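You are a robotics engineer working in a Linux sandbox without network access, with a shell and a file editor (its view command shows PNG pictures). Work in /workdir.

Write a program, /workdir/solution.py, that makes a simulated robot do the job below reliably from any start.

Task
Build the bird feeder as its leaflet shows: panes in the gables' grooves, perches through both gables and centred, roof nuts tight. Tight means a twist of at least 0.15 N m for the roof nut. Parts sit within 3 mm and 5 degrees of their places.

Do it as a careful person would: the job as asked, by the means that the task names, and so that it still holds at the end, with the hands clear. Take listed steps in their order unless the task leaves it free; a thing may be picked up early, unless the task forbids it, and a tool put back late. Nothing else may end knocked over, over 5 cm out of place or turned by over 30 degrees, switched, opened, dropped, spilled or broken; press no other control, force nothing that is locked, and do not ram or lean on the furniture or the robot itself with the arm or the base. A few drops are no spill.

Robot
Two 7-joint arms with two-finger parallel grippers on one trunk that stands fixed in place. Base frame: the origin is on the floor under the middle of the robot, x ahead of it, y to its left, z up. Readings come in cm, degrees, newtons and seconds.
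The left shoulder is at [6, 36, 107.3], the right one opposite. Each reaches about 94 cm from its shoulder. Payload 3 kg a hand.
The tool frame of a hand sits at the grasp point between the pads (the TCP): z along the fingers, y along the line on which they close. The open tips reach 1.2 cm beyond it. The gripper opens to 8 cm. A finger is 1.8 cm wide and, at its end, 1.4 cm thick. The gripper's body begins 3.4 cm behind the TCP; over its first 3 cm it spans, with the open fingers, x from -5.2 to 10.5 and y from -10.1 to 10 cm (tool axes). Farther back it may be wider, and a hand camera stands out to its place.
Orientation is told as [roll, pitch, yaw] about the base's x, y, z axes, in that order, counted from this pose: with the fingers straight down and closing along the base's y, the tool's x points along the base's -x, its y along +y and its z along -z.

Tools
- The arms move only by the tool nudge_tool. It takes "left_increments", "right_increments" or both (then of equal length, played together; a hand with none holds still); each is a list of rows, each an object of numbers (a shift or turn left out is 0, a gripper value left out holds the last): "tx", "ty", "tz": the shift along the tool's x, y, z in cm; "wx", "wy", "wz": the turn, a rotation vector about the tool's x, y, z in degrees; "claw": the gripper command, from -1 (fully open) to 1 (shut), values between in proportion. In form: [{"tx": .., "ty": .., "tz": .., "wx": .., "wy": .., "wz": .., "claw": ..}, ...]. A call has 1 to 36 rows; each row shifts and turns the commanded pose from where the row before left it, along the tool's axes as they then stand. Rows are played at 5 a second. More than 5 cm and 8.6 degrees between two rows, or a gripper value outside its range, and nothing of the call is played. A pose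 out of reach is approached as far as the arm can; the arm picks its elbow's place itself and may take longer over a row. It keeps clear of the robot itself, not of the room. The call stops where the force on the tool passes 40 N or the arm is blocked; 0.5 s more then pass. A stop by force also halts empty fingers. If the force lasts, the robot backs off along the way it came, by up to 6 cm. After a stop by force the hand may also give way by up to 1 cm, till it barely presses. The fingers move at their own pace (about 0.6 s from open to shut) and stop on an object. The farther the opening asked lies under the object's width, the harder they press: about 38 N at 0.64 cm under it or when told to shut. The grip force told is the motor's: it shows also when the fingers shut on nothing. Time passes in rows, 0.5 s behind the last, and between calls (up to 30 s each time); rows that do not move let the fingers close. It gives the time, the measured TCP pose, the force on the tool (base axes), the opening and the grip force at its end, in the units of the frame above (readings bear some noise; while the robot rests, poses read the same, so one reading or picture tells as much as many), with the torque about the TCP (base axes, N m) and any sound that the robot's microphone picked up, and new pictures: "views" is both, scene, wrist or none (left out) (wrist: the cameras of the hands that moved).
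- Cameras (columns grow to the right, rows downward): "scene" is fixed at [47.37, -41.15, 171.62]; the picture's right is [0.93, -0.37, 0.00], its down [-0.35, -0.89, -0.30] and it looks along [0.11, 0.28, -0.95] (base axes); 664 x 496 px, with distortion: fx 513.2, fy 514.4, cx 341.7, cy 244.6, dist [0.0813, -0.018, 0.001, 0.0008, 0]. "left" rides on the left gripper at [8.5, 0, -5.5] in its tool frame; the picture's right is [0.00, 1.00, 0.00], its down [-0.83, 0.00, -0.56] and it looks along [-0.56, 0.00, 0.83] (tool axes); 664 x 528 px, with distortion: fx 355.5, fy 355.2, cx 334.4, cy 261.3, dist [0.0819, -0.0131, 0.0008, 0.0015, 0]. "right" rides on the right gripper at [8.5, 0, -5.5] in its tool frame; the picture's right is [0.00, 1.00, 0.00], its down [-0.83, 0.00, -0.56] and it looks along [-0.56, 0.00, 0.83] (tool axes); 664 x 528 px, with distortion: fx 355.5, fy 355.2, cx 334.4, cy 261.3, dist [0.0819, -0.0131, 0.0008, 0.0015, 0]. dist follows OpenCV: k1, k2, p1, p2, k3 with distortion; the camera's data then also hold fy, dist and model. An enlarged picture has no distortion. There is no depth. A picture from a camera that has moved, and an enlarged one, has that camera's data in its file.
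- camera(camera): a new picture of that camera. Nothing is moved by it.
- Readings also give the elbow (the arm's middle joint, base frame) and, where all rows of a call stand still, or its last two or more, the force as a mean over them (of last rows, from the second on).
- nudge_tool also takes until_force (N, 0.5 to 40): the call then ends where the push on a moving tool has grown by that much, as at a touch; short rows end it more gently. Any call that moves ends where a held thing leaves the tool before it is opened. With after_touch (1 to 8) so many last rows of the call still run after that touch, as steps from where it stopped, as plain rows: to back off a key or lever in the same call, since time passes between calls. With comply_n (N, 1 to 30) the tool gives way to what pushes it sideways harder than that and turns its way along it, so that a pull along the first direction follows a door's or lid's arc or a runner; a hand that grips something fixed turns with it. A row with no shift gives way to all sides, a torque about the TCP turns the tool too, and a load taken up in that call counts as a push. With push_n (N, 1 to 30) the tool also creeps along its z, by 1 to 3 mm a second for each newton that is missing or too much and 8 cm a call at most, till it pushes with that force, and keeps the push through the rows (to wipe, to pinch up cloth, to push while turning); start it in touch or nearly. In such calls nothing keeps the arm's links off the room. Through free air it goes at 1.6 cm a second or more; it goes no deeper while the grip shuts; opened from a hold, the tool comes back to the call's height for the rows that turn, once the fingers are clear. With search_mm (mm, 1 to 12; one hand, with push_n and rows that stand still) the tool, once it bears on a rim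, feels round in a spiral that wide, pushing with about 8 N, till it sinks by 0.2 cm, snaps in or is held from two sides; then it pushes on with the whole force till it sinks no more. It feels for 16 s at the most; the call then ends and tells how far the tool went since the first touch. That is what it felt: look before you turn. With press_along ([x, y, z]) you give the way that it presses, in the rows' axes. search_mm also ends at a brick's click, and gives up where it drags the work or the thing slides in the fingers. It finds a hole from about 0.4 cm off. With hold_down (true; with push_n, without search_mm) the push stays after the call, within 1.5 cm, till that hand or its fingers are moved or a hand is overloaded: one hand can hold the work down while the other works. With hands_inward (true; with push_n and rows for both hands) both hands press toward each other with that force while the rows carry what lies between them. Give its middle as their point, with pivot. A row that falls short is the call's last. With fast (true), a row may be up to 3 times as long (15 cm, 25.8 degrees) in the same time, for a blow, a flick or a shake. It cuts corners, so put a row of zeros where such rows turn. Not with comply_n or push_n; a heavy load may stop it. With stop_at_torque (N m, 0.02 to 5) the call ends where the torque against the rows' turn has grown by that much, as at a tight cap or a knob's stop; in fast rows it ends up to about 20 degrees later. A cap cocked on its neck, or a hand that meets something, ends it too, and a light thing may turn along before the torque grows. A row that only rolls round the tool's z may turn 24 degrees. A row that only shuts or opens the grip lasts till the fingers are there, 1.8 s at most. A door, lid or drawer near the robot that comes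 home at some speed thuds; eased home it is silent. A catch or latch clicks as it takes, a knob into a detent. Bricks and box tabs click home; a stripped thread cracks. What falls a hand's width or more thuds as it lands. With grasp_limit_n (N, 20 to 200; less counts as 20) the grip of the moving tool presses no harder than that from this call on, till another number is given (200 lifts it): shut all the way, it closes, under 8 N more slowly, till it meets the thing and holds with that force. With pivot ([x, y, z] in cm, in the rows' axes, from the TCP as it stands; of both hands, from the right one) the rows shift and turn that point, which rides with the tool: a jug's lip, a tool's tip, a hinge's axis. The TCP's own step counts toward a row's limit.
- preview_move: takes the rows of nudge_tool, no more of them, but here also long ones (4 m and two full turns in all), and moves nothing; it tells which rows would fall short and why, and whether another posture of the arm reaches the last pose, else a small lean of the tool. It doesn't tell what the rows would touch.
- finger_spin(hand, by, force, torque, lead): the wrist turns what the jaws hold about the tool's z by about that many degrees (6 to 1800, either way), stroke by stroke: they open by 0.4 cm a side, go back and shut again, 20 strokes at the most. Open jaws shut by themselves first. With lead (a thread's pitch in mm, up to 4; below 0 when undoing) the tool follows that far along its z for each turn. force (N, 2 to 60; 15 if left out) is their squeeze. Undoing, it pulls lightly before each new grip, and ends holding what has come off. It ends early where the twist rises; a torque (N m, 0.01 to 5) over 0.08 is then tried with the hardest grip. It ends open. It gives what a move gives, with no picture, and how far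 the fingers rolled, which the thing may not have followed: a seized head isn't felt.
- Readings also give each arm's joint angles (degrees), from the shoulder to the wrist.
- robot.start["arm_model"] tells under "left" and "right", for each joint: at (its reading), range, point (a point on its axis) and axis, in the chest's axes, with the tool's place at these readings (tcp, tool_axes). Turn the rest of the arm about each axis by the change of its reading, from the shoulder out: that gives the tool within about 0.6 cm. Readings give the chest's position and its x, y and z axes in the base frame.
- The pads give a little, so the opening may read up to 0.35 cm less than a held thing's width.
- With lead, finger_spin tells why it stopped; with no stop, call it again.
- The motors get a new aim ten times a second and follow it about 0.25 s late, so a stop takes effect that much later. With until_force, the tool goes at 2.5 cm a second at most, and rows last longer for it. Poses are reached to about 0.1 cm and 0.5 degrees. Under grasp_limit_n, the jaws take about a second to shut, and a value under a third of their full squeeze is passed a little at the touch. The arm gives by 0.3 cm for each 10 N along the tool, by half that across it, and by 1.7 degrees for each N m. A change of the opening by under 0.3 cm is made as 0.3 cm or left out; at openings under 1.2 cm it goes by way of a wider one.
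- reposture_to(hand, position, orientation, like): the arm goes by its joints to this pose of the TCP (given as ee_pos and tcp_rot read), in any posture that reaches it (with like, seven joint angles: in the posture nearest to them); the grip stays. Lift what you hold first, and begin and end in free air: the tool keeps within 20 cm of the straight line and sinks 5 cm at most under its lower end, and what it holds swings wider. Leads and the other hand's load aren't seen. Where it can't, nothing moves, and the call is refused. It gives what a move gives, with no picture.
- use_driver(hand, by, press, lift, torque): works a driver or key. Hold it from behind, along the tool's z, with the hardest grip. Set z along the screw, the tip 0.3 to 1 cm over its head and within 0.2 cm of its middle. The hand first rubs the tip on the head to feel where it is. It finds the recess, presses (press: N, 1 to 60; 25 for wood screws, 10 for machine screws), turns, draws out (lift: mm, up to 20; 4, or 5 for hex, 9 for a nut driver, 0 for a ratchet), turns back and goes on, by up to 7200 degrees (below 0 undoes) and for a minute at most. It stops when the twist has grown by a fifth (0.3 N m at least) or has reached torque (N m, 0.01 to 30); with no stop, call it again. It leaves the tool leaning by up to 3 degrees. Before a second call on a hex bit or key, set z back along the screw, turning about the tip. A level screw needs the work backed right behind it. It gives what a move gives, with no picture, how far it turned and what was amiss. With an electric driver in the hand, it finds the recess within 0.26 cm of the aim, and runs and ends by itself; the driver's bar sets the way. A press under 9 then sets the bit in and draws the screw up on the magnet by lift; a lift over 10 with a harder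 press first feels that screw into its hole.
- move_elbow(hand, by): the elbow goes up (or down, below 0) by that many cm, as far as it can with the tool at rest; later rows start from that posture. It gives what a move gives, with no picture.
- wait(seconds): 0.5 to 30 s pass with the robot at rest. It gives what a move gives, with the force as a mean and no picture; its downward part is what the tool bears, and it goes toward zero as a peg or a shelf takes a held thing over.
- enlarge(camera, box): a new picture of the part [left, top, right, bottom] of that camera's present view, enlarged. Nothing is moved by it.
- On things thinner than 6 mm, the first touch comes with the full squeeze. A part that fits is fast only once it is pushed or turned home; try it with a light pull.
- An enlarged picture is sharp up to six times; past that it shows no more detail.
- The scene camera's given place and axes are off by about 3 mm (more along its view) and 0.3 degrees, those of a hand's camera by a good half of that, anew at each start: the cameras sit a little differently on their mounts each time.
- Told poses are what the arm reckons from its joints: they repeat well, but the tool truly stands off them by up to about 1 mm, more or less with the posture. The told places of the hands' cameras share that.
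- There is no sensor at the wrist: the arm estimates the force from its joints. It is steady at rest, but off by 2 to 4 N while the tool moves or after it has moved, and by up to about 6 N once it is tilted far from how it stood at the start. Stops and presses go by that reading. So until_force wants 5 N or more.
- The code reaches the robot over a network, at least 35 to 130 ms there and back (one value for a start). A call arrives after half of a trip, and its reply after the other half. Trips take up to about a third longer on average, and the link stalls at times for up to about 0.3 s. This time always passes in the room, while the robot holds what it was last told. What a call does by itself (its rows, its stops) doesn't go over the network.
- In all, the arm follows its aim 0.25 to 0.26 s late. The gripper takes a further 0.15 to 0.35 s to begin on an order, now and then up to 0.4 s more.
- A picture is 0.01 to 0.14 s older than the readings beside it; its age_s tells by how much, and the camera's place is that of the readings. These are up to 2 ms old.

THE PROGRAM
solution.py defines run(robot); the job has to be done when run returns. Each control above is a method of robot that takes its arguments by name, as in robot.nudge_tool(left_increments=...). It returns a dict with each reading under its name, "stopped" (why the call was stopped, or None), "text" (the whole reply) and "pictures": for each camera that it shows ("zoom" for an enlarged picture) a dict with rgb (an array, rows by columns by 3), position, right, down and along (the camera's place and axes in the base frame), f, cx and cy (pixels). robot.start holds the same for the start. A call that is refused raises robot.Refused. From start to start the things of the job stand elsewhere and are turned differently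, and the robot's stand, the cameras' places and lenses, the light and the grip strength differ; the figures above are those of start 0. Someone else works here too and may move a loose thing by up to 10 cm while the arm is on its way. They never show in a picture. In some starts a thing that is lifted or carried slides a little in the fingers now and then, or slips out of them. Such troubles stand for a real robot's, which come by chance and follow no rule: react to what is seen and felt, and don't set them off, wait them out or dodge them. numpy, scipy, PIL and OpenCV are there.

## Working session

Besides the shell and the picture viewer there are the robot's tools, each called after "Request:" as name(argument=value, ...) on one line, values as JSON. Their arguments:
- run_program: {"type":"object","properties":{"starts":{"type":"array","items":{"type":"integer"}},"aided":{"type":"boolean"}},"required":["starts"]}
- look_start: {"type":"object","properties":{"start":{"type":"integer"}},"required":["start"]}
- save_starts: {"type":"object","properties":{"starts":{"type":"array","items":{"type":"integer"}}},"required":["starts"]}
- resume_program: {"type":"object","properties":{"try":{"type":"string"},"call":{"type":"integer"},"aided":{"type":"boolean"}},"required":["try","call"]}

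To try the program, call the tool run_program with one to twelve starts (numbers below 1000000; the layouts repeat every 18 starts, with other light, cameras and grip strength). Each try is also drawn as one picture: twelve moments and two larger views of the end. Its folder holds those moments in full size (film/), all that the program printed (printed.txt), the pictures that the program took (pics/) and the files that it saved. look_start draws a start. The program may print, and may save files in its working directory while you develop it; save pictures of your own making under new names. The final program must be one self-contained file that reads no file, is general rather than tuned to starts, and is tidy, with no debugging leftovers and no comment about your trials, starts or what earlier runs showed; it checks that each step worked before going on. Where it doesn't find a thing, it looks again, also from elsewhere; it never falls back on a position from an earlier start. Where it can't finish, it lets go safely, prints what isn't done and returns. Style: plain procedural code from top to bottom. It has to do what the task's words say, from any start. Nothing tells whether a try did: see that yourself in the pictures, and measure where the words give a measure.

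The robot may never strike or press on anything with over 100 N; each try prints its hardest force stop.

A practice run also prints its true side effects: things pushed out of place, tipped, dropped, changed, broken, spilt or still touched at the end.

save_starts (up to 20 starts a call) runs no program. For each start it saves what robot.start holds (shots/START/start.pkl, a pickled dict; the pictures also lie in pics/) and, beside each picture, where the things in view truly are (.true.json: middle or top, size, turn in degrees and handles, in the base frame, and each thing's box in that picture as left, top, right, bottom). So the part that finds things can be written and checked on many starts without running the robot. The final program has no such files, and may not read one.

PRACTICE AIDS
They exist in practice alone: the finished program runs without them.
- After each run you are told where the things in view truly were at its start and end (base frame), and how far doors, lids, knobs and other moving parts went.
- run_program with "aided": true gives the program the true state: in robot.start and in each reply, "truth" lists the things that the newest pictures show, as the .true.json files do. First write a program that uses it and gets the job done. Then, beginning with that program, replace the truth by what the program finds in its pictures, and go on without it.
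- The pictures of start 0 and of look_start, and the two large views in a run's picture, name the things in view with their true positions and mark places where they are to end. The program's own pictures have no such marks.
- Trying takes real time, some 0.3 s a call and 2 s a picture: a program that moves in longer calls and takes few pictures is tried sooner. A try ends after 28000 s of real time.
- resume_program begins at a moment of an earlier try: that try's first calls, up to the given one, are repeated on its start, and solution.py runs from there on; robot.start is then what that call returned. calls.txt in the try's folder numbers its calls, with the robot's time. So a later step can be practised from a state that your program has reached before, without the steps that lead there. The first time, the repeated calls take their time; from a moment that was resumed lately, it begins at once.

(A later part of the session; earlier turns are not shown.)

View /workdir/runs/042_start97/fit213.jpg

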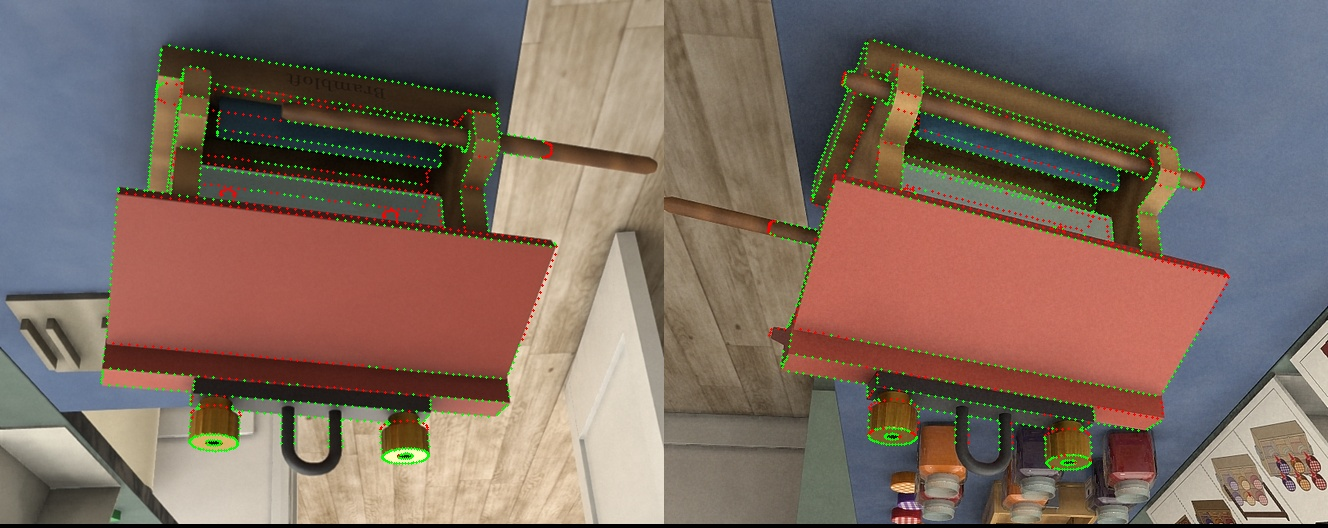

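View /workdir/runs/042_start97/fit207.jpg

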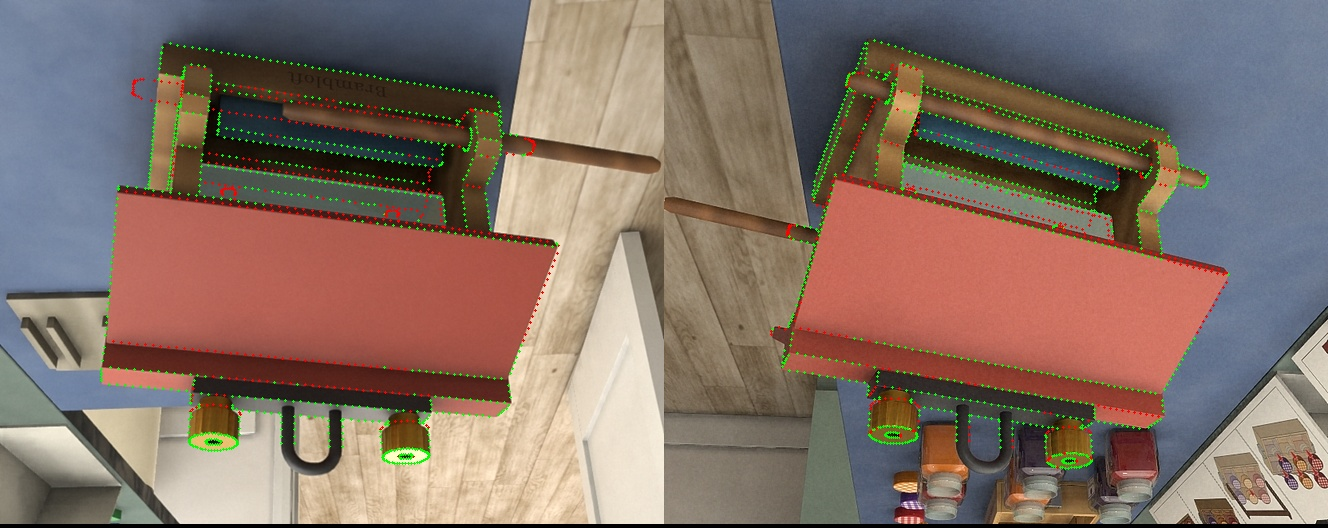

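```bash
cd /workdir; grep -n "" runs/042_start97/log.txt | grep -v "cand\|first" | awk 'length<300' | sed -n '/== perch 2/,/== nut 2/p' | grep -v "fit1[0-9][0-9] floor q0.[0-9]* d.*sway 0.0./0.0.$" | head -80
```

```text
211:[1325s c452] == perch 2
212:[1345s c456]   elbow right [-70.  15.  77. 101. -13.  88.  10.] [ -1.   4.   0. 101.   0.  87.  -0.]
213:[1345s c457] take perch 2 right cost 2.6 grip [8.3  0.   0.82] lean/yaw [-0. -0. -0.] -90.0 stretch/q7 [44.7 97.1]
214:[1357s c460]   fit76 perch 2 q0.98 d[0.11 0.02 0.03] [-0.03  0.   -0.13] sway 0.01/0.01
215:[1370s c467]   took perch 2 gap 0.78 22.8
216:[1373s c469] ! DROP perch 2 row 2 of 28 at [58.21, -29.47, 86.41]
217:the right hand was stopped on its way; trying again
219:[1388s c477]   best077 perch 2 share 0.71 [ 58.04 -37.9   75.59] z [-0. -0.  1.] y [-1. -0. -0.] low 1.15 others [0.71 0.68 0.65 0.57 0.58 0.57 0.57 0.49 0.48]
220:[1416s c484]   best078 perch 2 share 0.94 [ 58.1  -37.89  75.61] z [-0. -0.  1.] y [-1.  0. -0.] low 1.19 others [0.94 0.94 0.94]
221:[1416s c484]   best079 perch 2 share 0.94 [ 58.11 -37.88  75.61] z [ 0.  0. -1.] y [ 1. -0.  0.] low 1.20 others [0.94 0.94 0.94]
222:[1416s c484] FIND perch 2 [ 58.14 -37.83] -> (array([ 58.11, -37.9 ]), 90)
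223:[1416s c484] take perch 2 right cost 1.9 grip [8.3  0.   0.82] lean/yaw [0. 0. 0.] -90.0 stretch/q7 [44.8 96.7]
224:[1435s c486]   fit80 perch 2 q0.98 d[0.01 0.02 0.05] [-0.04 -0.   -0.  ] sway 0.02/0.01
225:[1447s c493]   took perch 2 gap 0.78 23.6
226:[1464s c500]   fit81 perch 2 q0.94 d[-0.1   0.    0.01] [-0.   -0.13  0.08] | floor q0.73 d[ 0.1  -0.    0.04] [ 0.08  0.01 -0.14] sway 0.01/0.01 0.11/0.13 0.09/0.11
227:[1469s c502]   fit82 floor q0.72 d[-0.12 -0.04  0.02] [ 0.05 -0.02 -0.07] sway 0.00/0.01
228:[1473s c504]   fit83 floor q0.78 d[-0.11 -0.04  0.01] [ 0.03 -0.07 -0.04] sway 0.00/0.01
229:[1476s c506]   fit84 floor q0.75 d[-0.1  -0.05 -0.01] [-0.03 -0.13  0.04] sway 0.00/0.02
230:[1480s c508]   fit85 floor q0.75 d[-0.11 -0.04  0.  ] [-0.02 -0.12  0.08] sway 0.00/0.02
231:[1483s c510]   fit86 floor q0.78 d[-0.1  -0.01  0.02] [ 0.06 -0.13  0.25] sway 0.00/0.02
232:[1486s c512]   fit87 floor q0.78 d[-0.11 -0.02  0.03] [ 0.04 -0.13  0.26] sway 0.00/0.02
233:[1486s c512]   slid: left 0.05 F [-2.0, -0.4, -2.1] off [2.65 0.03 0.05] q [  4.  19.  13. 146.  40.  15. -26.] pred -34
234:[1527s c527]   fit88 floor q0.72 d[-0.13  0.03  0.04] [-0.1  -0.05  0.19] sway 0.10/0.16 0.05/0.15
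235:[1527s c527]   fit89 perch 2 q0.69 d[ 0.06 -0.01 -0.02] [ 0.   -0.18 -0.12] | floor q0.72 d[ 0.03 -0.03  0.  ] [-0.   -0.01  0.04] sway 0.09/0.09 0.09/0.15
236:[1527s c527]   fit90 perch 2 q0.68 d[ 0.1  -0.01 -0.01] [ 0.   -0.16 -0.13] | floor q0.73 d[-0.01 -0.03  0.  ] [-0.   -0.01  0.03] sway 0.08/0.09 0.08/0.15
237:[1527s c527]   fit91 perch 2 q0.68 d[ 0.11 -0.01 -0.01] [ 0.   -0.16 -0.13] | floor q0.72 d[-0.01 -0.03  0.  ] [-0.   -0.01  0.03] sway 0.09/0.09 0.08/0.15
238:[1527s c527]   seat perch 2 [ 0.09 -0.04 -0.03] [-0.   -0.17 -0.16]
239:[1527s c527] == roof
240:[1549s c531]   elbow right [  60.   78. -117.   95.   65.  124.  -46.] [  7.   4.  -7. 101.   0.  87.  -0.]
241:[1549s c532] take roof right cost 0.3 grip [0.  0.  5.3] lean/yaw [ 0. -0.  0.] 89.0 stretch/q7 [ 62.4 -92.1]
242:[1562s c535]   fit92 roof q1.00 d[0.02 0.18 0.08] [-0.05  0.01  0.16] sway 0.03/0.00
243:[1573s c541]   took roof gap 1.76 22.7
244:[1578s c543] ! DROP roof row 13 of 30 at [68.38, -28.33, 97.27]
245:the right hand was stopped on its way; trying again
247:[1593s c551]   best093 roof share 0.92 [ 72.28 -31.28  76.6 ] z [ 0.   -0.01  1.  ] y [0.85 0.53 0.  ] low -0.06 others [0.92 0.91 0.91 0.91 0.92 0.92 0.21 0.2  0.21 0.2  0.2  0.19 0.18]
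248:[1628s c558]   best094 roof share 0.92 [ 72.24 -31.17  76.72] z [-0. -0.  1.] y [0.85 0.53 0.  ] low 0.09 others [0.92 0.92 0.92]
249:[1628s c558]   best095 roof share 0.92 [ 72.25 -31.16  76.7 ] z [-0. -0.  1.] y [0.85 0.53 0.  ] low 0.06 others [0.92 0.27 0.24]
250:[1628s c558] FIND roof [ 76.8  -39.16] -> (array([ 72.24, -31.16]), -58)
251:[1628s c558] take roof right cost 0.3 grip [0.  0.  5.3] lean/yaw [ 0. -0.  0.] -58.0 stretch/q7 [58. 62.]
252:[1652s c560]   fit96 roof q0.94 d[-0.02  0.01  0.08] [0.04 0.01 0.02] sway 0.03/0.00
253:[1665s c567]   took roof gap 1.76 22.8
254:[1677s c573]   fit97 roof q0.82 d[-0.04 -0.    0.02] [ 0.23 -0.42 -0.12] | floor q0.75 d[ 0.05 -0.03  0.04] [ 0.    0.05 -0.15] sway 0.01/0.02 0.12/0.10 0.09/0.14
255:[1677s c573]   fit98 roof q0.82 d[-0.04 -0.01  0.02] [ 0.24 -0.42 -0.12] | floor q0.74 d[ 0.05 -0.03  0.03] [ 0.    0.05 -0.15] sway 0.01/0.03 0.12/0.09 0.09/0.14
256:[1703s c578]   slid: left -0.01 F [-0.7, -1.2, 5.4] off [-0.    0.04 -0.01] q [  6.  18.  16. 124.  -8.  39.  22.] pred 16
257:[1710s c583]   fit99 floor q0.84 d[-0.02  0.03  0.  ] [-0.09 -0.06  0.07] sway 0.04/0.08 0.13/0.09
258:[1710s c583]   fit100 roof q0.78 d[-0.01  0.02  0.03] [ 0.18 -0.05  0.08] | floor q0.77 d[ 0.   -0.03 -0.  ] [-0.01 -0.    0.01] sway 0.06/0.06 0.12/0.11
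259:[1710s c583]   seat roof [-0.01  0.05  0.03] [ 0.19 -0.05  0.07]
260:[1710s c583] == bar
261:[1724s c587] take bar left cost 0.6 grip [0.   0.   1.38] lean/yaw [-0.  0.  0.] -180.0 stretch/q7 [  63.8 -164.3]
262:[1738s c590]   fit101 bar q1.00 d[-0.   0.2 -0. ] [-0.    0.    0.08] sway 0.00/0.00
263:[1751s c597]   took bar gap 1.53 23.5
264:[1761s c601]   fit102 bar q0.96 d[ 0.03 -0.01 -0.08] [-0.08  0.01  0.09] | floor q0.85 d[0.04 0.04 0.02] [-0.05 -0.03 -0.18] sway 0.00/0.02 0.08/0.17
265:[1779s c605]   slid: left 0.03 F [-0.7, 1.4, 7.1] off [-0.05 -0.03  0.03] q [  34.   44.   15.   79.  -12.   58. -125.] pred -131
266:[1787s c610]   fit103 floor q0.86 d[0.04 0.01 0.01] [-0.08  0.    0.03] sway 0.11/0.09 0.05/0.08
267:[1787s c610]   fit104 bar q0.92 d[-0.02 -0.01 -0.02] [ 0.16 -0.01 -0.01] | floor q0.88 d[-0.01 -0.01  0.  ] [-0.   -0.   -0.01] sway 0.02/0.11 0.06/0.08
268:[1787s c610]   seat bar [-0.03 -0.02 -0.02] [ 0.16 -0.02  0.01]
269:[1787s c610] == nut 1
270:[1801s c614] take nut 1 right cost 0.1 grip [0.  0.  1.9] lean/yaw [0. 0. 0.] 49.0 stretch/q7 [ 36.2 -47.6]
271:[1812s c617]   fit105 nut 1 q0.90 d[0.02 0.07 0.01] [ 0.01 -0.01  0.02] sway 0.00/0.00
272:[1824s c623]   took nut 1 gap 2.09 22.8
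273:[1832s c627]   fit106 nut 1 q0.88 d[-0.01 -0.    0.  ] [ 0.01 -0.66 -0.  ] | floor q0.80 d[0.04 0.05 0.  ] [-0.02 -0.02 -0.  ] sway 0.01/0.02 0.10/0.18
274:[1832s c627]   fit107 nut 1 q0.88 d[-0.01  0.    0.  ] [ 0.07 -0.69 -0.02] | floor q0.80 d[ 0.04  0.05 -0.  ] [-0.02 -0.02 -0.  ] sway 0.01/0.02 0.10/0.18
275:[1840s c629]   slid: left -0.25 F [-0.9, -0.7, -0.6] off [ 0.02 -0.02 -0.25] q [ 11.  21.  10. 114.  -6.  46. -36.] pred -39
308:[2087s c823]   tight .------T-.-S----T-.------T-T-T- 23.8
309:[2094s c827]   fit140 floor q0.83 d[ 0.05  0.07 -0.01] [-0.15 -0.05 -0.63] sway 0.03/0.08 0.11/0.19
310:[2094s c827]   fit141 nut 1 q0.84 d[ 0.   -0.01  0.  ] [ 0.03 -0.37 -0.01] | floor q0.83 d[ 0.01  0.03 -0.  ] [-0.01 -0.    0.  ] sway 0.06/0.09 0.05/0.16
311:[2094s c827]   seat nut 1 [-0.04 -0.02  0.  ] [ 0.04 -0.37 -0.01]
312:[2094s c827] == nut 2
395:[2582s c1144] == perch 2
396:[2608s c1152]   fit211 floor q0.88 d[0.03 0.03 0.01] [ 0.02 -0.01 -0.37] sway 0.06/0.08 0.06/0.06
397:[2608s c1152]   fit212 perch 2 q0.45 d[ 0.02  0.02 -0.01] [ 0.   -0.04 -0.06] | floor q0.89 d[0.03 0.04 0.  ] [ 0. -0.  0.] sway 0.05/0.07 0.09/0.06
398:[2608s c1152]   fit213 perch 2 q0.60 d[ 0.99  0.02 -0.01] [ 0.   -0.05 -0.07] | floor q0.88 d[0.04 0.04 0.  ] [ 0.   -0.    0.01] sway 0.05/0.07 0.09/0.07
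399:[2608s c1152]   fit214 perch 2 q0.43 d[-1.04  0.02  0.01] [ 0.   -0.09  0.05] | floor q0.89 d[ 0.01  0.06 -0.  ] [ 0.   -0.   -0.01] sway 0.03/0.08 0.11/0.05
400:[2608s c1152]   seat perch 2 [ 1.03  0.07 -0.  ] [ 0.   -0.05 -0.08]
401:the perch is 10 mm and 0 degrees off its place; trying again
402:[2649s c1163]   elbow left [-8. 20. 41. 85. -7. 90. 33.] [25. 16.  1. 85.  5. 90. 25.]
403:[2656s c1166]   elbow right [-107.  -20.   97.  100.   17.   89.  -14.] [ -6.   4.   6. 101.  -0.  87.   0.]
404:[2668s c1171]   fit215 floor q0.88 d[0.03 0.04 0.01] [ 0.01 -0.   -0.41] sway 0.07/0.06 0.06/0.09
405:[2668s c1171]   fit216 perch 2 q0.19 d[ 0.02 -0.03  0.1 ] [ 0.   -0.58 -0.23] | floor q0.88 d[ 0.03 -0.   -0.01] [ 0.   -0.    0.01] sway 0.04/0.06 0.05/0.07
406:[2668s c1171]   fit217 perch 2 q0.30 d[ 0.99  0.02 -0.03] [0.   0.18 0.14] | floor q0.88 d[0.04 0.02 0.  ] [0. 0. 0.] sway 0.05/0.07 0.05/0.09
```

```bash
cd /workdir; python - <<'E'
import cv2,numpy as np
ims=[]
for n in (89,100,104,106,141,187):
    im=cv2.imread(f'runs/042_start97/fit{n:03d}.jpg'); im=im[:,-1328:]
    im=cv2.resize(im,None,fx=.6,fy=.6); cv2.putText(im,str(n),(5,25),0,1,(0,255,255),2); ims.append(im)
cv2.imwrite('v.jpg',np.vstack([np.hstack(ims[i:i+2]) for i in (0,2,4)]))
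E
```

```text
(no output)
```

View /workdir/v.jpg

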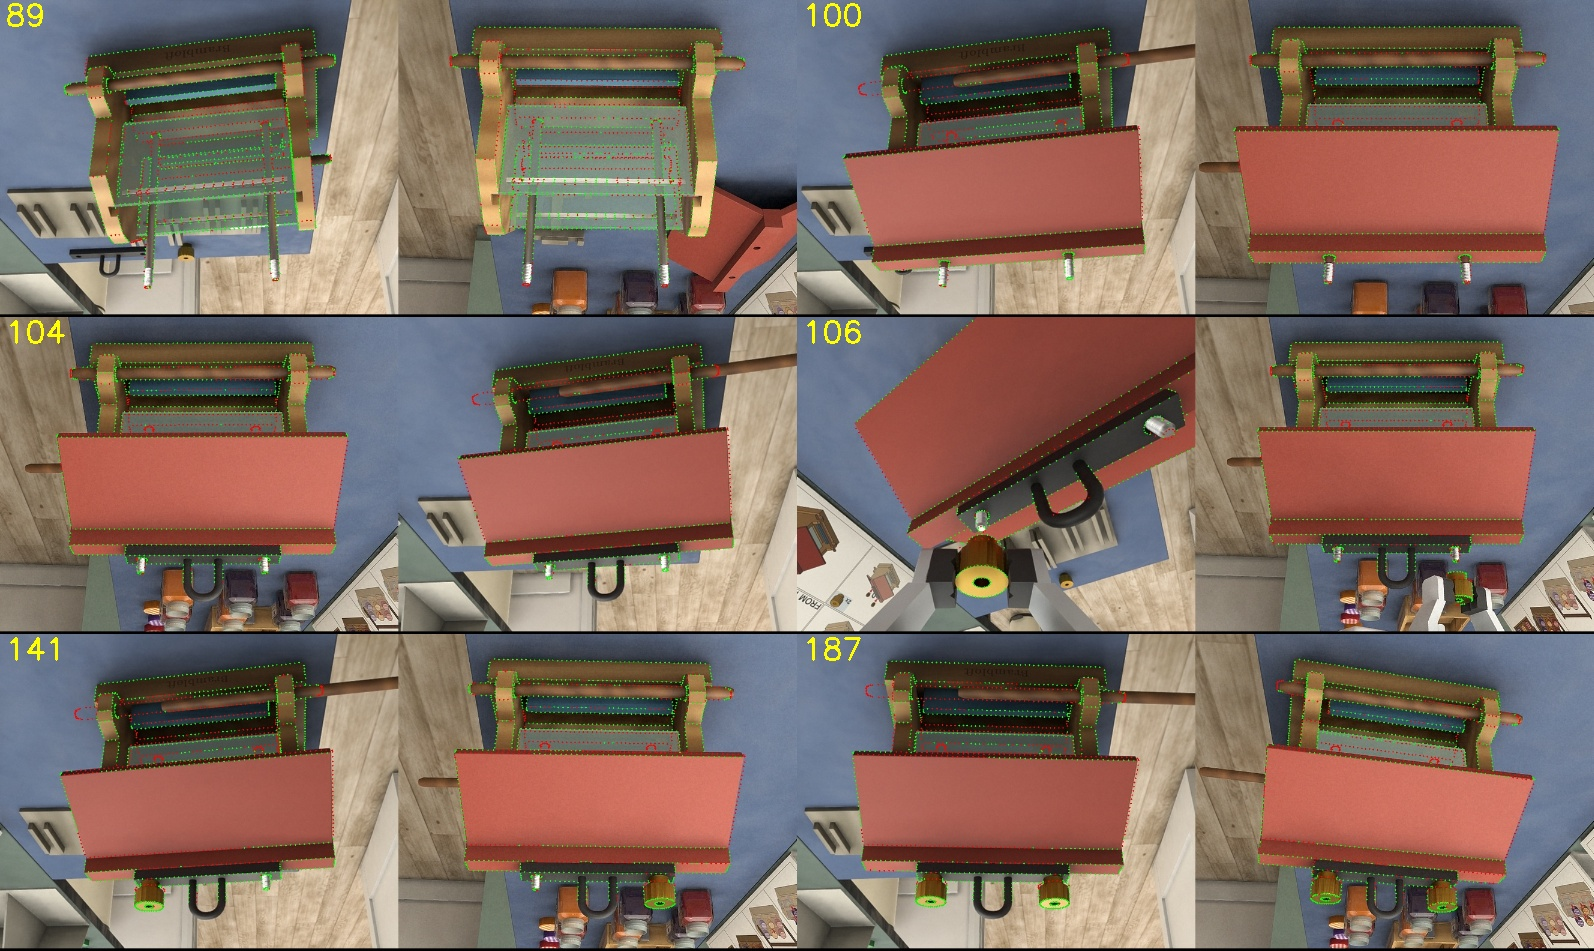

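```bash
cd /workdir; ls runs/042_start97/pics | sed -n '/^52[0-9]/,/^58[5-9]/p' | tr '\n' ' '; sed -n 525,585p runs/042_start97/calls.txt | cut -c1-150
```

```text
524_zoom.json 524_zoom.png 526_zoom.json 526_zoom.png 529_zoom.json 529_zoom.png 531_zoom.json 531_zoom.png 534_zoom.json 534_zoom.png 536_zoom.json 536_zoom.png 546_zoom.json 546_zoom.png 548_zoom.json 548_zoom.png 550_zoom.json 550_zoom.png 552_zoom.json 552_zoom.png 554_zoom.json 554_zoom.png 556_zoom.json 556_zoom.png 558_zoom.json 558_zoom.png 560_zoom.json 560_zoom.png 562_zoom.json 562_zoom.png 576_zoom.json 576_zoom.png 578_zoom.json 578_zoom.png 580_zoom.json 580_zoom.png 583_zoom.json 583_zoom.png 586_zoom.json 525 1524.0 s enlarge
526 1527.2 s nudge_tool
527 1527.3 s enlarge
528 1540.4 s nudge_tool
529 1540.5 s enlarge
530 1544.7 s nudge_tool
531 1549.1 s reposture_to
532 1549.1 s enlarge
533 1557.3 s nudge_tool
534 1561.5 s nudge_tool
535 1561.6 s enlarge
536 1563.5 s nudge_tool
537 1566.1 s nudge_tool
538 1567.7 s nudge_tool
539 1569.3 s nudge_tool
540 1570.6 s nudge_tool
541 1573.0 s nudge_tool
542 1576.8 s nudge_tool
543 1577.9 s wait
544 1579.0 s nudge_tool
545 1580.2 s nudge_tool
546 1582.2 s nudge_tool
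547 1586.8 s nudge_tool
548 1590.0 s nudge_tool
549 1590.1 s enlarge
550 1592.9 s nudge_tool
551 1593.0 s enlarge
552 1616.2 s nudge_tool
553 1620.2 s nudge_tool
554 1620.3 s enlarge
555 1624.3 s nudge_tool
556 1624.4 s enlarge
557 1628.4 s nudge_tool
558 1628.5 s enlarge
559 1652.5 s nudge_tool
560 1652.6 s enlarge
561 1654.5 s nudge_tool
562 1657.1 s nudge_tool
563 1658.7 s nudge_tool
564 1660.2 s nudge_tool
565 1661.8 s nudge_tool
566 1663.0 s nudge_tool
567 1665.4 s nudge_tool
568 1671.0 s nudge_tool
569 1671.1 s enlarge
570 1674.5 s nudge_tool
571 1674.5 s enlarge
572 1677.3 s nudge_tool
573 1677.3 s enlarge
574 1686.1 s nudge_tool
575 1687.7 s nudge_tool
576 1689.3 s nudge_tool
577 1697.0 s nudge_tool
578 1702.6 s nudge_tool
579 1704.2 s nudge_tool
580 1706.4 s nudge_tool
581 1710.4 s nudge_tool
582 1710.5 s enlarge
583 1710.6 s enlarge
584 1720.0 s nudge_tool
585 1720.1 s enlarge
```

```bash
cd /workdir; ls runs/042_start97/pics | grep png | awk -F_ '$1>=520 && $1<=600' | tr '\n' ' '; python - <<'E'
import cv2,numpy as np,glob,os
fs=[f for f in sorted(glob.glob('/workdir/runs/042_start97/pics/*.png')) if 524<=int(os.path.basename(f).split('_')[0])<=586]
ims=[]
for f in fs:
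    im=cv2.resize(cv2.imread(f),(398,316)); cv2.putText(im,os.path.basename(f)[:3],(5,25),0,1,(0,255,255),2); ims.append(im)
while len(ims)%5: ims.append(ims[0]*0)
cv2.imwrite('/workdir/v.jpg',np.vstack([np.hstack(ims[i:i+5]) for i in range(0,len(ims),5)]))
E
```

```text
524_zoom.png 526_zoom.png 529_zoom.png 531_zoom.png 534_zoom.png 536_zoom.png 546_zoom.png 548_zoom.png 550_zoom.png 552_zoom.png 554_zoom.png 556_zoom.png 558_zoom.png 560_zoom.png 562_zoom.png 576_zoom.png 578_zoom.png 580_zoom.png 583_zoom.png 586_zoom.png 
```

View /workdir/v.jpg

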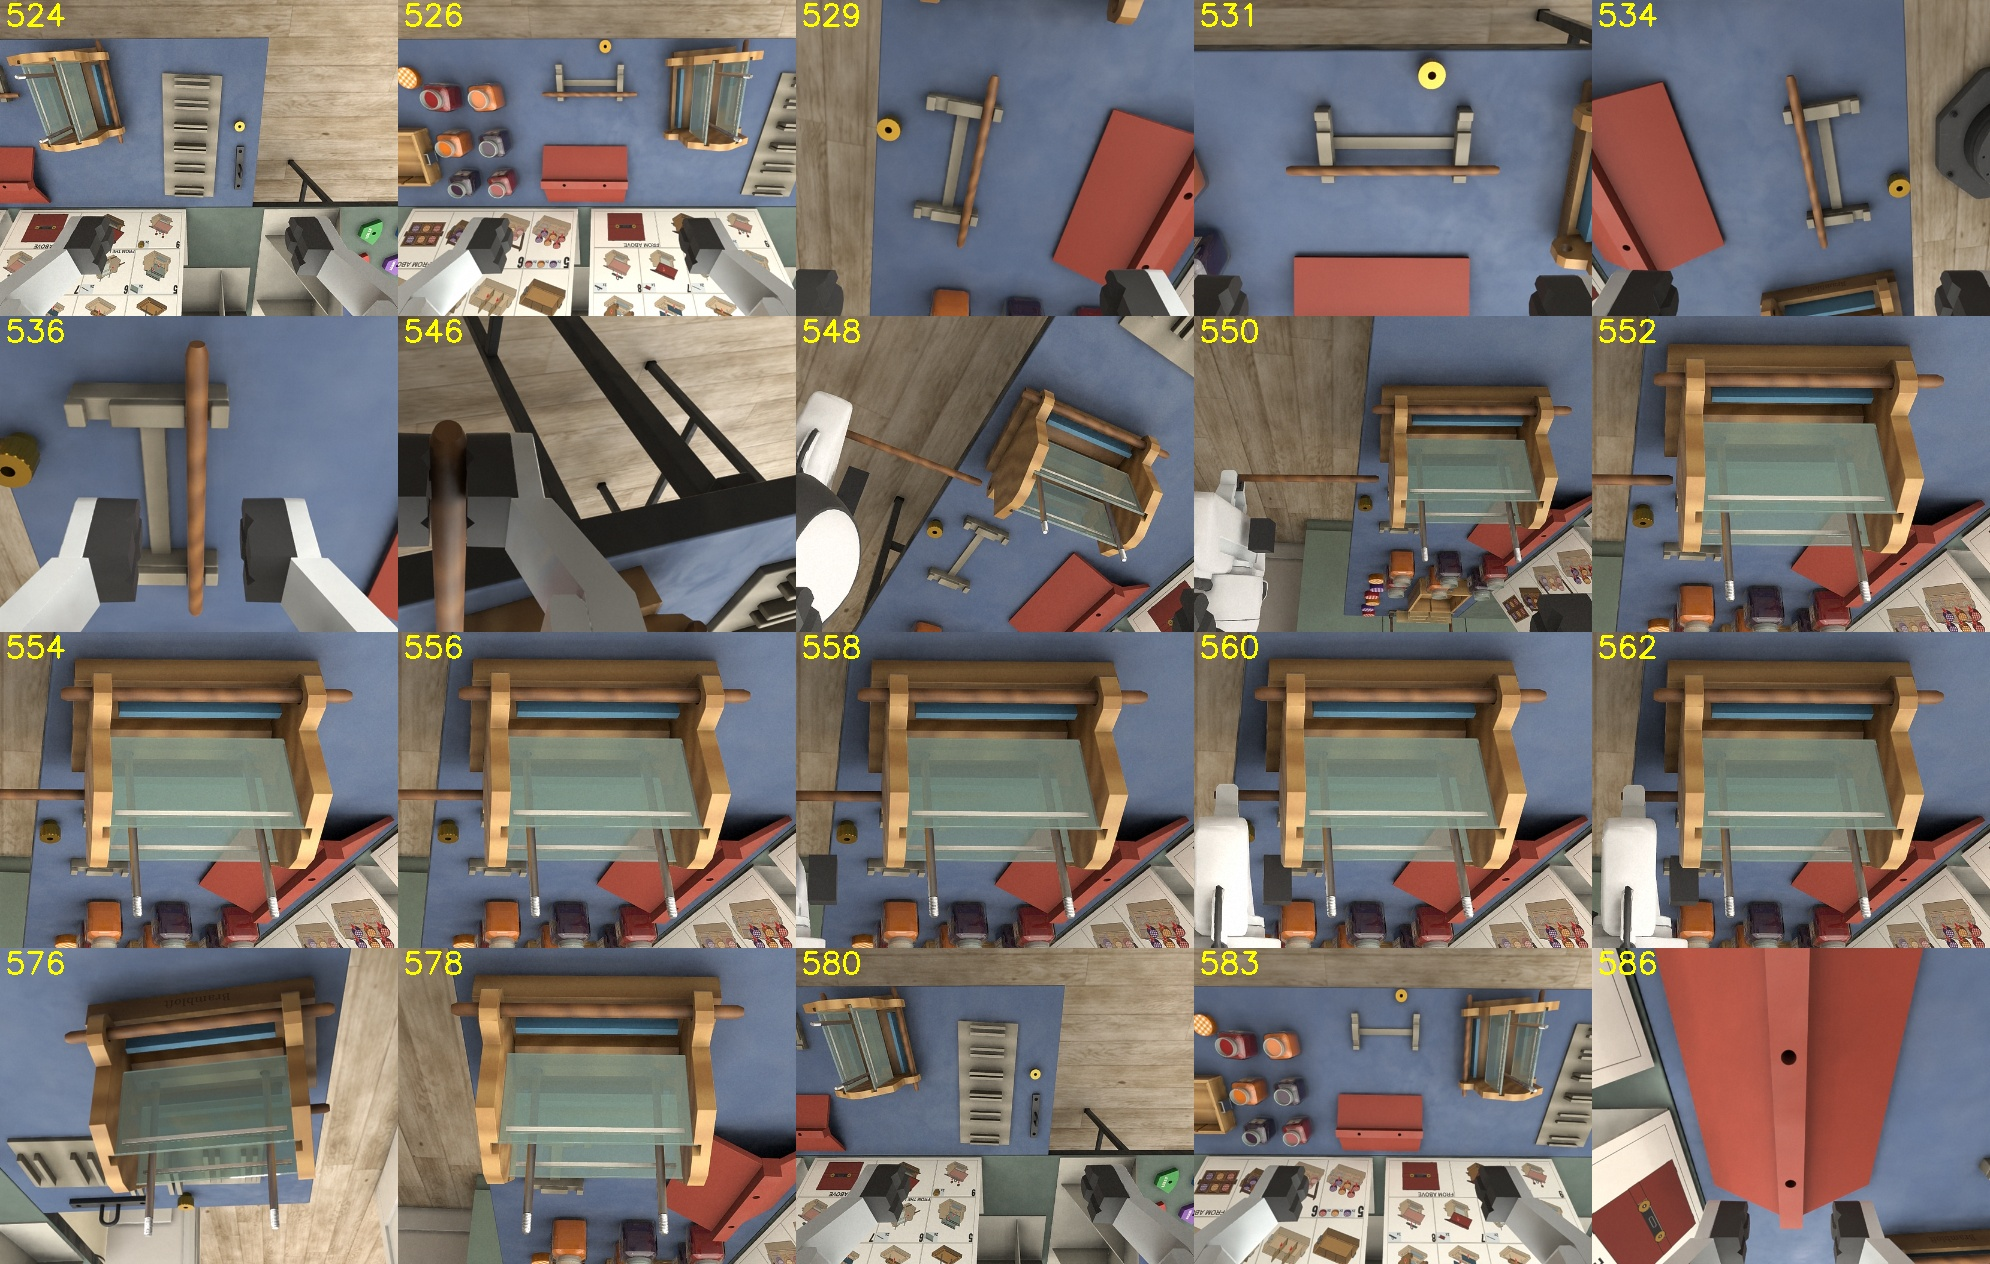

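```bash
cd /workdir; cat > mont2.py <<'E'
import cv2,numpy as np,glob,os,sys
run,a,b=sys.argv[1],int(sys.argv[2]),int(sys.argv[3]); w=int(sys.argv[4]) if len(sys.argv)>4 else 5
fs=[f for f in glob.glob(f'/workdir/runs/{run}/pics/*.png') if a<=int(os.path.basename(f).split('_')[0])<=b]
fs.sort(key=lambda f:int(os.path.basename(f).split('_')[0]))
ims=[];W=1660//w
for f in fs:
    im=cv2.resize(cv2.imread(f),(W,W*528//664)); cv2.putText(im,os.path.basename(f).split('_')[0],(5,25),0,1,(0,255,255),2); ims.append(im)
while len(ims)%w: ims.append(ims[0]*0)
cv2.imwrite('/workdir/v.jpg',np.vstack([np.hstack(ims[i:i+w]) for i in range(0,len(ims),w)]))
E
python mont2.py 042_start97 598 640 4
```

```text
(no output)
```

View /workdir/v.jpg

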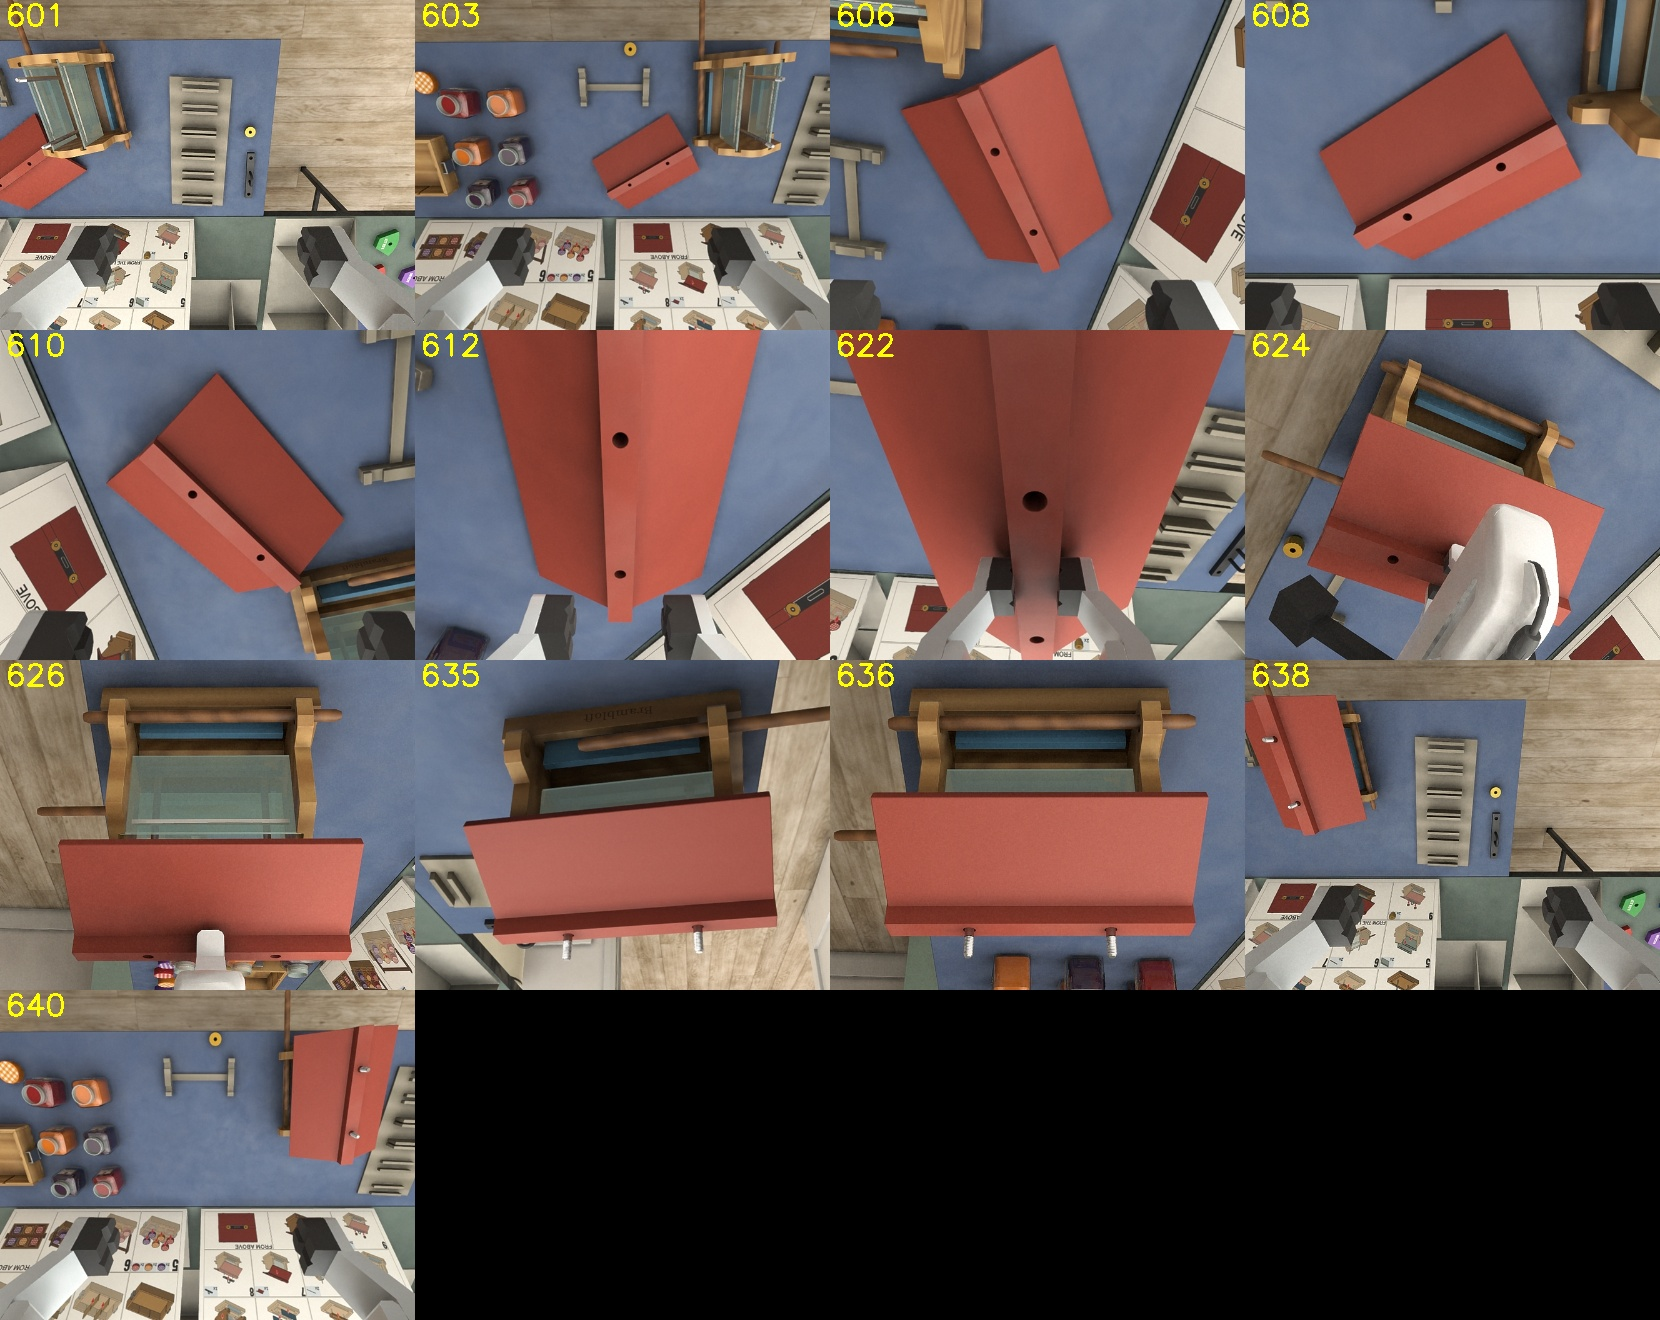

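```bash
cd /workdir; grep -n "" runs/042_start98/log.txt | grep -v "cand\|first" | awk 'length<300' | grep -B8 -A6 "touch" | head -70
```

```text
225:[1652s c642]   fit99 floor q0.75 d[ 0.1  -0.12  0.02] [  0.06   0.08 -10.57] sway 0.01/0.01
226:[1657s c644]   tight .---D10 35.9
227:[1664s c648]   fit100 floor q0.90 d[-0.04 -0.05 -0.02] [-0.05 -0.04 -0.11] sway 0.07/0.14 0.07/0.14
228:[1664s c648]   fit101 nut 1 q0.78 d[-0.01 -0.    0.  ] [ 0.26 -0.45 -0.  ] | floor q0.89 d[ 0.    0.01 -0.  ] [-0.   -0.   -0.03] sway 0.08/0.11 0.08/0.13
229:[1664s c648]   seat nut 1 [-0.02 -0.01  0.01] [ 0.26 -0.45  0.02]
230:[1664s c648] == nut 2
231:[1677s c652] take nut 2 right cost 3.3 grip [0.  0.  1.9] lean/yaw [ 0. -0.  0.] 81.0 stretch/q7 [ 48.8 -73. ]
232:[1688s c655]   fit102 nut 2 q0.92 d[-0.01  0.03  0.02] [ 0.  0. -0.] sway 0.01/0.00
233:[1691s c657]   ! touch [62.22, -28.15, 79.31] F [-0.2, -1.3, 0.1] M [-0.03, 0.25, -0.02] [array([ 0.12, -0.31, -3.39])]
234:the hand met something on its way to the nut; trying again
235:[1703s c664] take nut 2 right cost 5.5 grip [0.  0.  1.9] lean/yaw [ 0. -0.  0.] 81.0 stretch/q7 [ 48.8 -73. ]
236:[1714s c667]   fit103 nut 2 q0.92 d[-0.03  0.05  0.02] [ 0.01  0.   -0.  ] sway 0.01/0.00
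237:[1717s c669]   ! touch [62.24, -28.0, 79.27] F [-0.6, -1.5, 0.2] M [0.07, 0.09, 0.1] [array([-0.02, -0.32, -3.35])]
238:the hand met something on its way to the nut; trying again
239:[1729s c676] take nut 2 right cost 7.9 grip [0.  0.  1.9] lean/yaw [ 0. -0.  0.] 81.0 stretch/q7 [ 48.8 -73. ]
240:[1740s c679]   fit104 nut 2 q0.91 d[-0.01  0.04  0.02] [0.01 0.   0.02] sway 0.01/0.00
241:[1752s c686]   took nut 2 gap 2.08 34.5
242:[1760s c690]   fit105 nut 2 q0.86 d[ 0.04 -0.02 -0.04] [-0.01 -0.51 -0.  ] | floor q0.83 d[-0.04  0.07 -0.01] [ 0.01  0.02 -0.19] sway 0.01/0.02 0.09/0.13
243:[1760s c690]   fit106 nut 2 q0.87 d[ 0.04 -0.02 -0.04] [-0.24 -0.51 -0.02] | floor q0.83 d[-0.04  0.07 -0.  ] [ 0.01  0.02 -0.19] sway 0.01/0.02 0.08/0.13
```

```bash
cd /workdir; grep -n "" runs/042_start96/log.txt | grep -v "cand\|first" | awk 'length<300' | tail -40; grep "!" runs/042_start96/log.txt | cut -c1-200
```

```text
180:[1173s c391]   best075 nut 2 share 0.00 [72.96  8.15 74.79] z [ 0.98 -0.19  0.03] y [0.1  0.62 0.78] low -0.26 others [0. 0. 0.]
181:[1201s c399]   best076 nut 2 share 0.00 [72.36  5.48 76.18] z [ 0.96 -0.18  0.22] y [-0.28 -0.59  0.75] low 1.09 others [0. 0. 0.]
182:[1201s c399]   best077 nut 2 share 0.00 [72.38  5.56 76.06] z [ 0.96 -0.18  0.22] y [ 0.29  0.59 -0.75] low 0.97 others [0. 0. 0.]
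183:[1201s c399] FIND nut 2 None -> None
185:[1221s c404]   best078 nut 2 share 1.00 [ 65.23 -13.42  81.23] z [ 0.99 -0.06  0.13] y [-0.07 -1.    0.04] low 6.12 others [0.37 0.  ]
186:[1244s c412]   best079 nut 2 share 0.00 [ 64.92 -13.4   81.15] z [ 0.99 -0.03  0.13] y [-0.04 -1.    0.05] low 6.03 others [0. 0. 0.]
187:[1244s c412]   best080 nut 2 share 0.00 [ 64.84 -13.44  81.13] z [-1.    0.   -0.05] y [-0.01 -1.    0.05] low 6.01 others [0. 0. 0.]
188:[1244s c412] FIND nut 2 None -> None
189:[1244s c412] take gable 2 left cost 3.5 grip [3.9 0.  9.2] lean/yaw [0. 0. 0.] 79.0 stretch/q7 [69.7 98.8]
190:[1263s c415]   fit81 gable 2 q0.92 d[-0.18  0.13 -0.03] [-0.   -0.   -0.12] sway 0.01/0.00
191:[1271s c419]   took gable 2 gap 1.15 41.3
192:[1285s c424]   fit82 gable 2 q0.92 d[-0.08  0.01 -0.07] [0.19 0.07 0.08] | floor q0.95 d[0.01 0.02 0.  ] [ 0.02  0.05 -0.  ] sway 0.01/0.02 0.06/0.06
193:[1291s c426]   slid: left 0.05 F [-1.0, 2.0, 5.8] off [0.01 0.03 0.07] q [ 32.  46.  22.  88. -21.  50. -29.] pred -40
194:[1299s c431]   fit83 floor q0.87 d[-0.01  0.01 -0.02] [-0.   -0.01  0.03] sway 0.04/0.08 0.07/0.05
195:[1299s c431]   fit84 gable 2 q0.77 d[0.05 0.01 0.01] [-0.01 -0.24 -0.07] | floor q0.87 d[-0.    0.02 -0.  ] [-0.    0.   -0.01] sway 0.04/0.06 0.04/0.04
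196:[1299s c431]   seat gable 2 [0.07 0.01 0.01] [-0.01 -0.24 -0.06]
197:[1299s c431] == pane 1
199:[1311s c435]   best085 nut 2 share 0.70 [78.66  5.8  75.76] z [ 0.89 -0.14  0.43] y [-0.39  0.21  0.89] low 0.64 others [0.76 0.66]
200:[1339s c443]   best086 nut 2 share 0.00 [78.41  4.54 74.81] z [ 0.98 -0.18  0.06] y [-0.01 -0.36 -0.93] low -0.29 others [0. 0. 0.]
201:[1339s c443]   best087 nut 2 share 0.00 [78.46  4.59 74.67] z [ 0.98 -0.19  0.05] y [0.02 0.36 0.93] low -0.43 others [0. 0. 0.]
202:[1339s c443] FIND nut 2 None -> None
204:[1352s c445]   best088 nut 2 share 0.77 [78.52  5.87 75.89] z [ 0.91 -0.17  0.37] y [ 0.26  0.94 -0.21] low 0.79 others [0.76 0.84]
205:[1374s c453]   best089 nut 2 share 0.00 [78.83  6.42 74.77] z [ 0.97 -0.19  0.14] y [-0.07  0.32  0.94] low -0.35 others [0. 0. 0.]
206:[1374s c453]   best090 nut 2 share 0.00 [78.89  6.52 74.58] z [ 0.97 -0.19  0.13] y [ 0.07 -0.32 -0.95] low -0.54 others [0. 0. 0.]
207:[1374s c453] FIND nut 2 None -> None
209:[1393s c458]   best091 nut 2 share 0.79 [ 50.19 -14.81  75.68] z [-0.99 -0.17 -0.02] y [-0.08  0.33  0.94] low 0.57 others [0.75 0.69]
210:[1415s c466]   best092 nut 2 share 0.00 [ 50.29 -15.63  75.18] z [-1.    0.01 -0.06] y [-0.06  0.21  0.98] low 0.05 others [0. 0. 0.]
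211:[1415s c466]   best093 nut 2 share 0.00 [ 50.28 -15.64  75.2 ] z [-1.    0.   -0.06] y [-0.06  0.21  0.98] low 0.07 others [0. 0. 0.]
212:[1415s c466] FIND nut 2 None -> None
213:[1415s c466] take pane 1 left cost 0.9 grip [0.  0.  6.4] lean/yaw [0. 0. 0.] -101.0 stretch/q7 [ 55.  -75.6]
214:[1433s c469]   fit94 pane 1 q0.74 d[-0.13  0.05  0.02] [ 0.02  0.11 -0.06] sway 0.01/0.02
215:[1446s c476]   took pane 1 gap 0.25 40.9
216:[1449s c478] ! DROP pane 1 row 4 of 28 at [63.16, 8.9, 97.65]
217:the left hand was stopped on its way; trying again
219:[1460s c485]   best095 pane 1 share 0.70 [63.23  9.64 78.2 ] z [ 0.01 -0.15  0.99] y [-0.99  0.15  0.04] low -0.19 others [0.69 0.   0.   0.58 0.   0.   0.   0.37 0.  ]
220:[1493s c493]   best096 pane 1 share 0.67 [63.22  9.25 78.15] z [ 0.   -0.01  1.  ] y [-0.98  0.19  0.  ] low 0.57 others [0. 0. 0.]
221:[1493s c493]   best097 pane 1 share 0.73 [63.23  9.18 78.16] z [0. 0. 1.] y [ 0.98 -0.19  0.  ] low 0.64 others [0.72 0.68 0.67]
222:[1493s c493] FIND pane 1 [63.25  8.9 ] -> (array([63.26,  9.17]), -101)
224:EXC ['run:2046', 'run:1945', 'assemble:1932', 'do:1898', 'survey:1141', 'find:1120', 'find_tumbled:1092', '_best_after:2081'] IndexError('list index out of range')
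226:cpu 440 end [1493s c493]
[235s c77] ! DROP ramp row 5 of 27 at [62.81, -38.97, 93.39]
[421s c144] ! DROP nut 2 row 4 of 12 at [75.73, -12.37, 78.16]
[539s c181] ! DROP fence 1 row 11 of 26 at [56.99, -3.16, 88.53]
[1449s c478] ! DROP pane 1 row 4 of 28 at [63.16, 8.9, 97.65]
```

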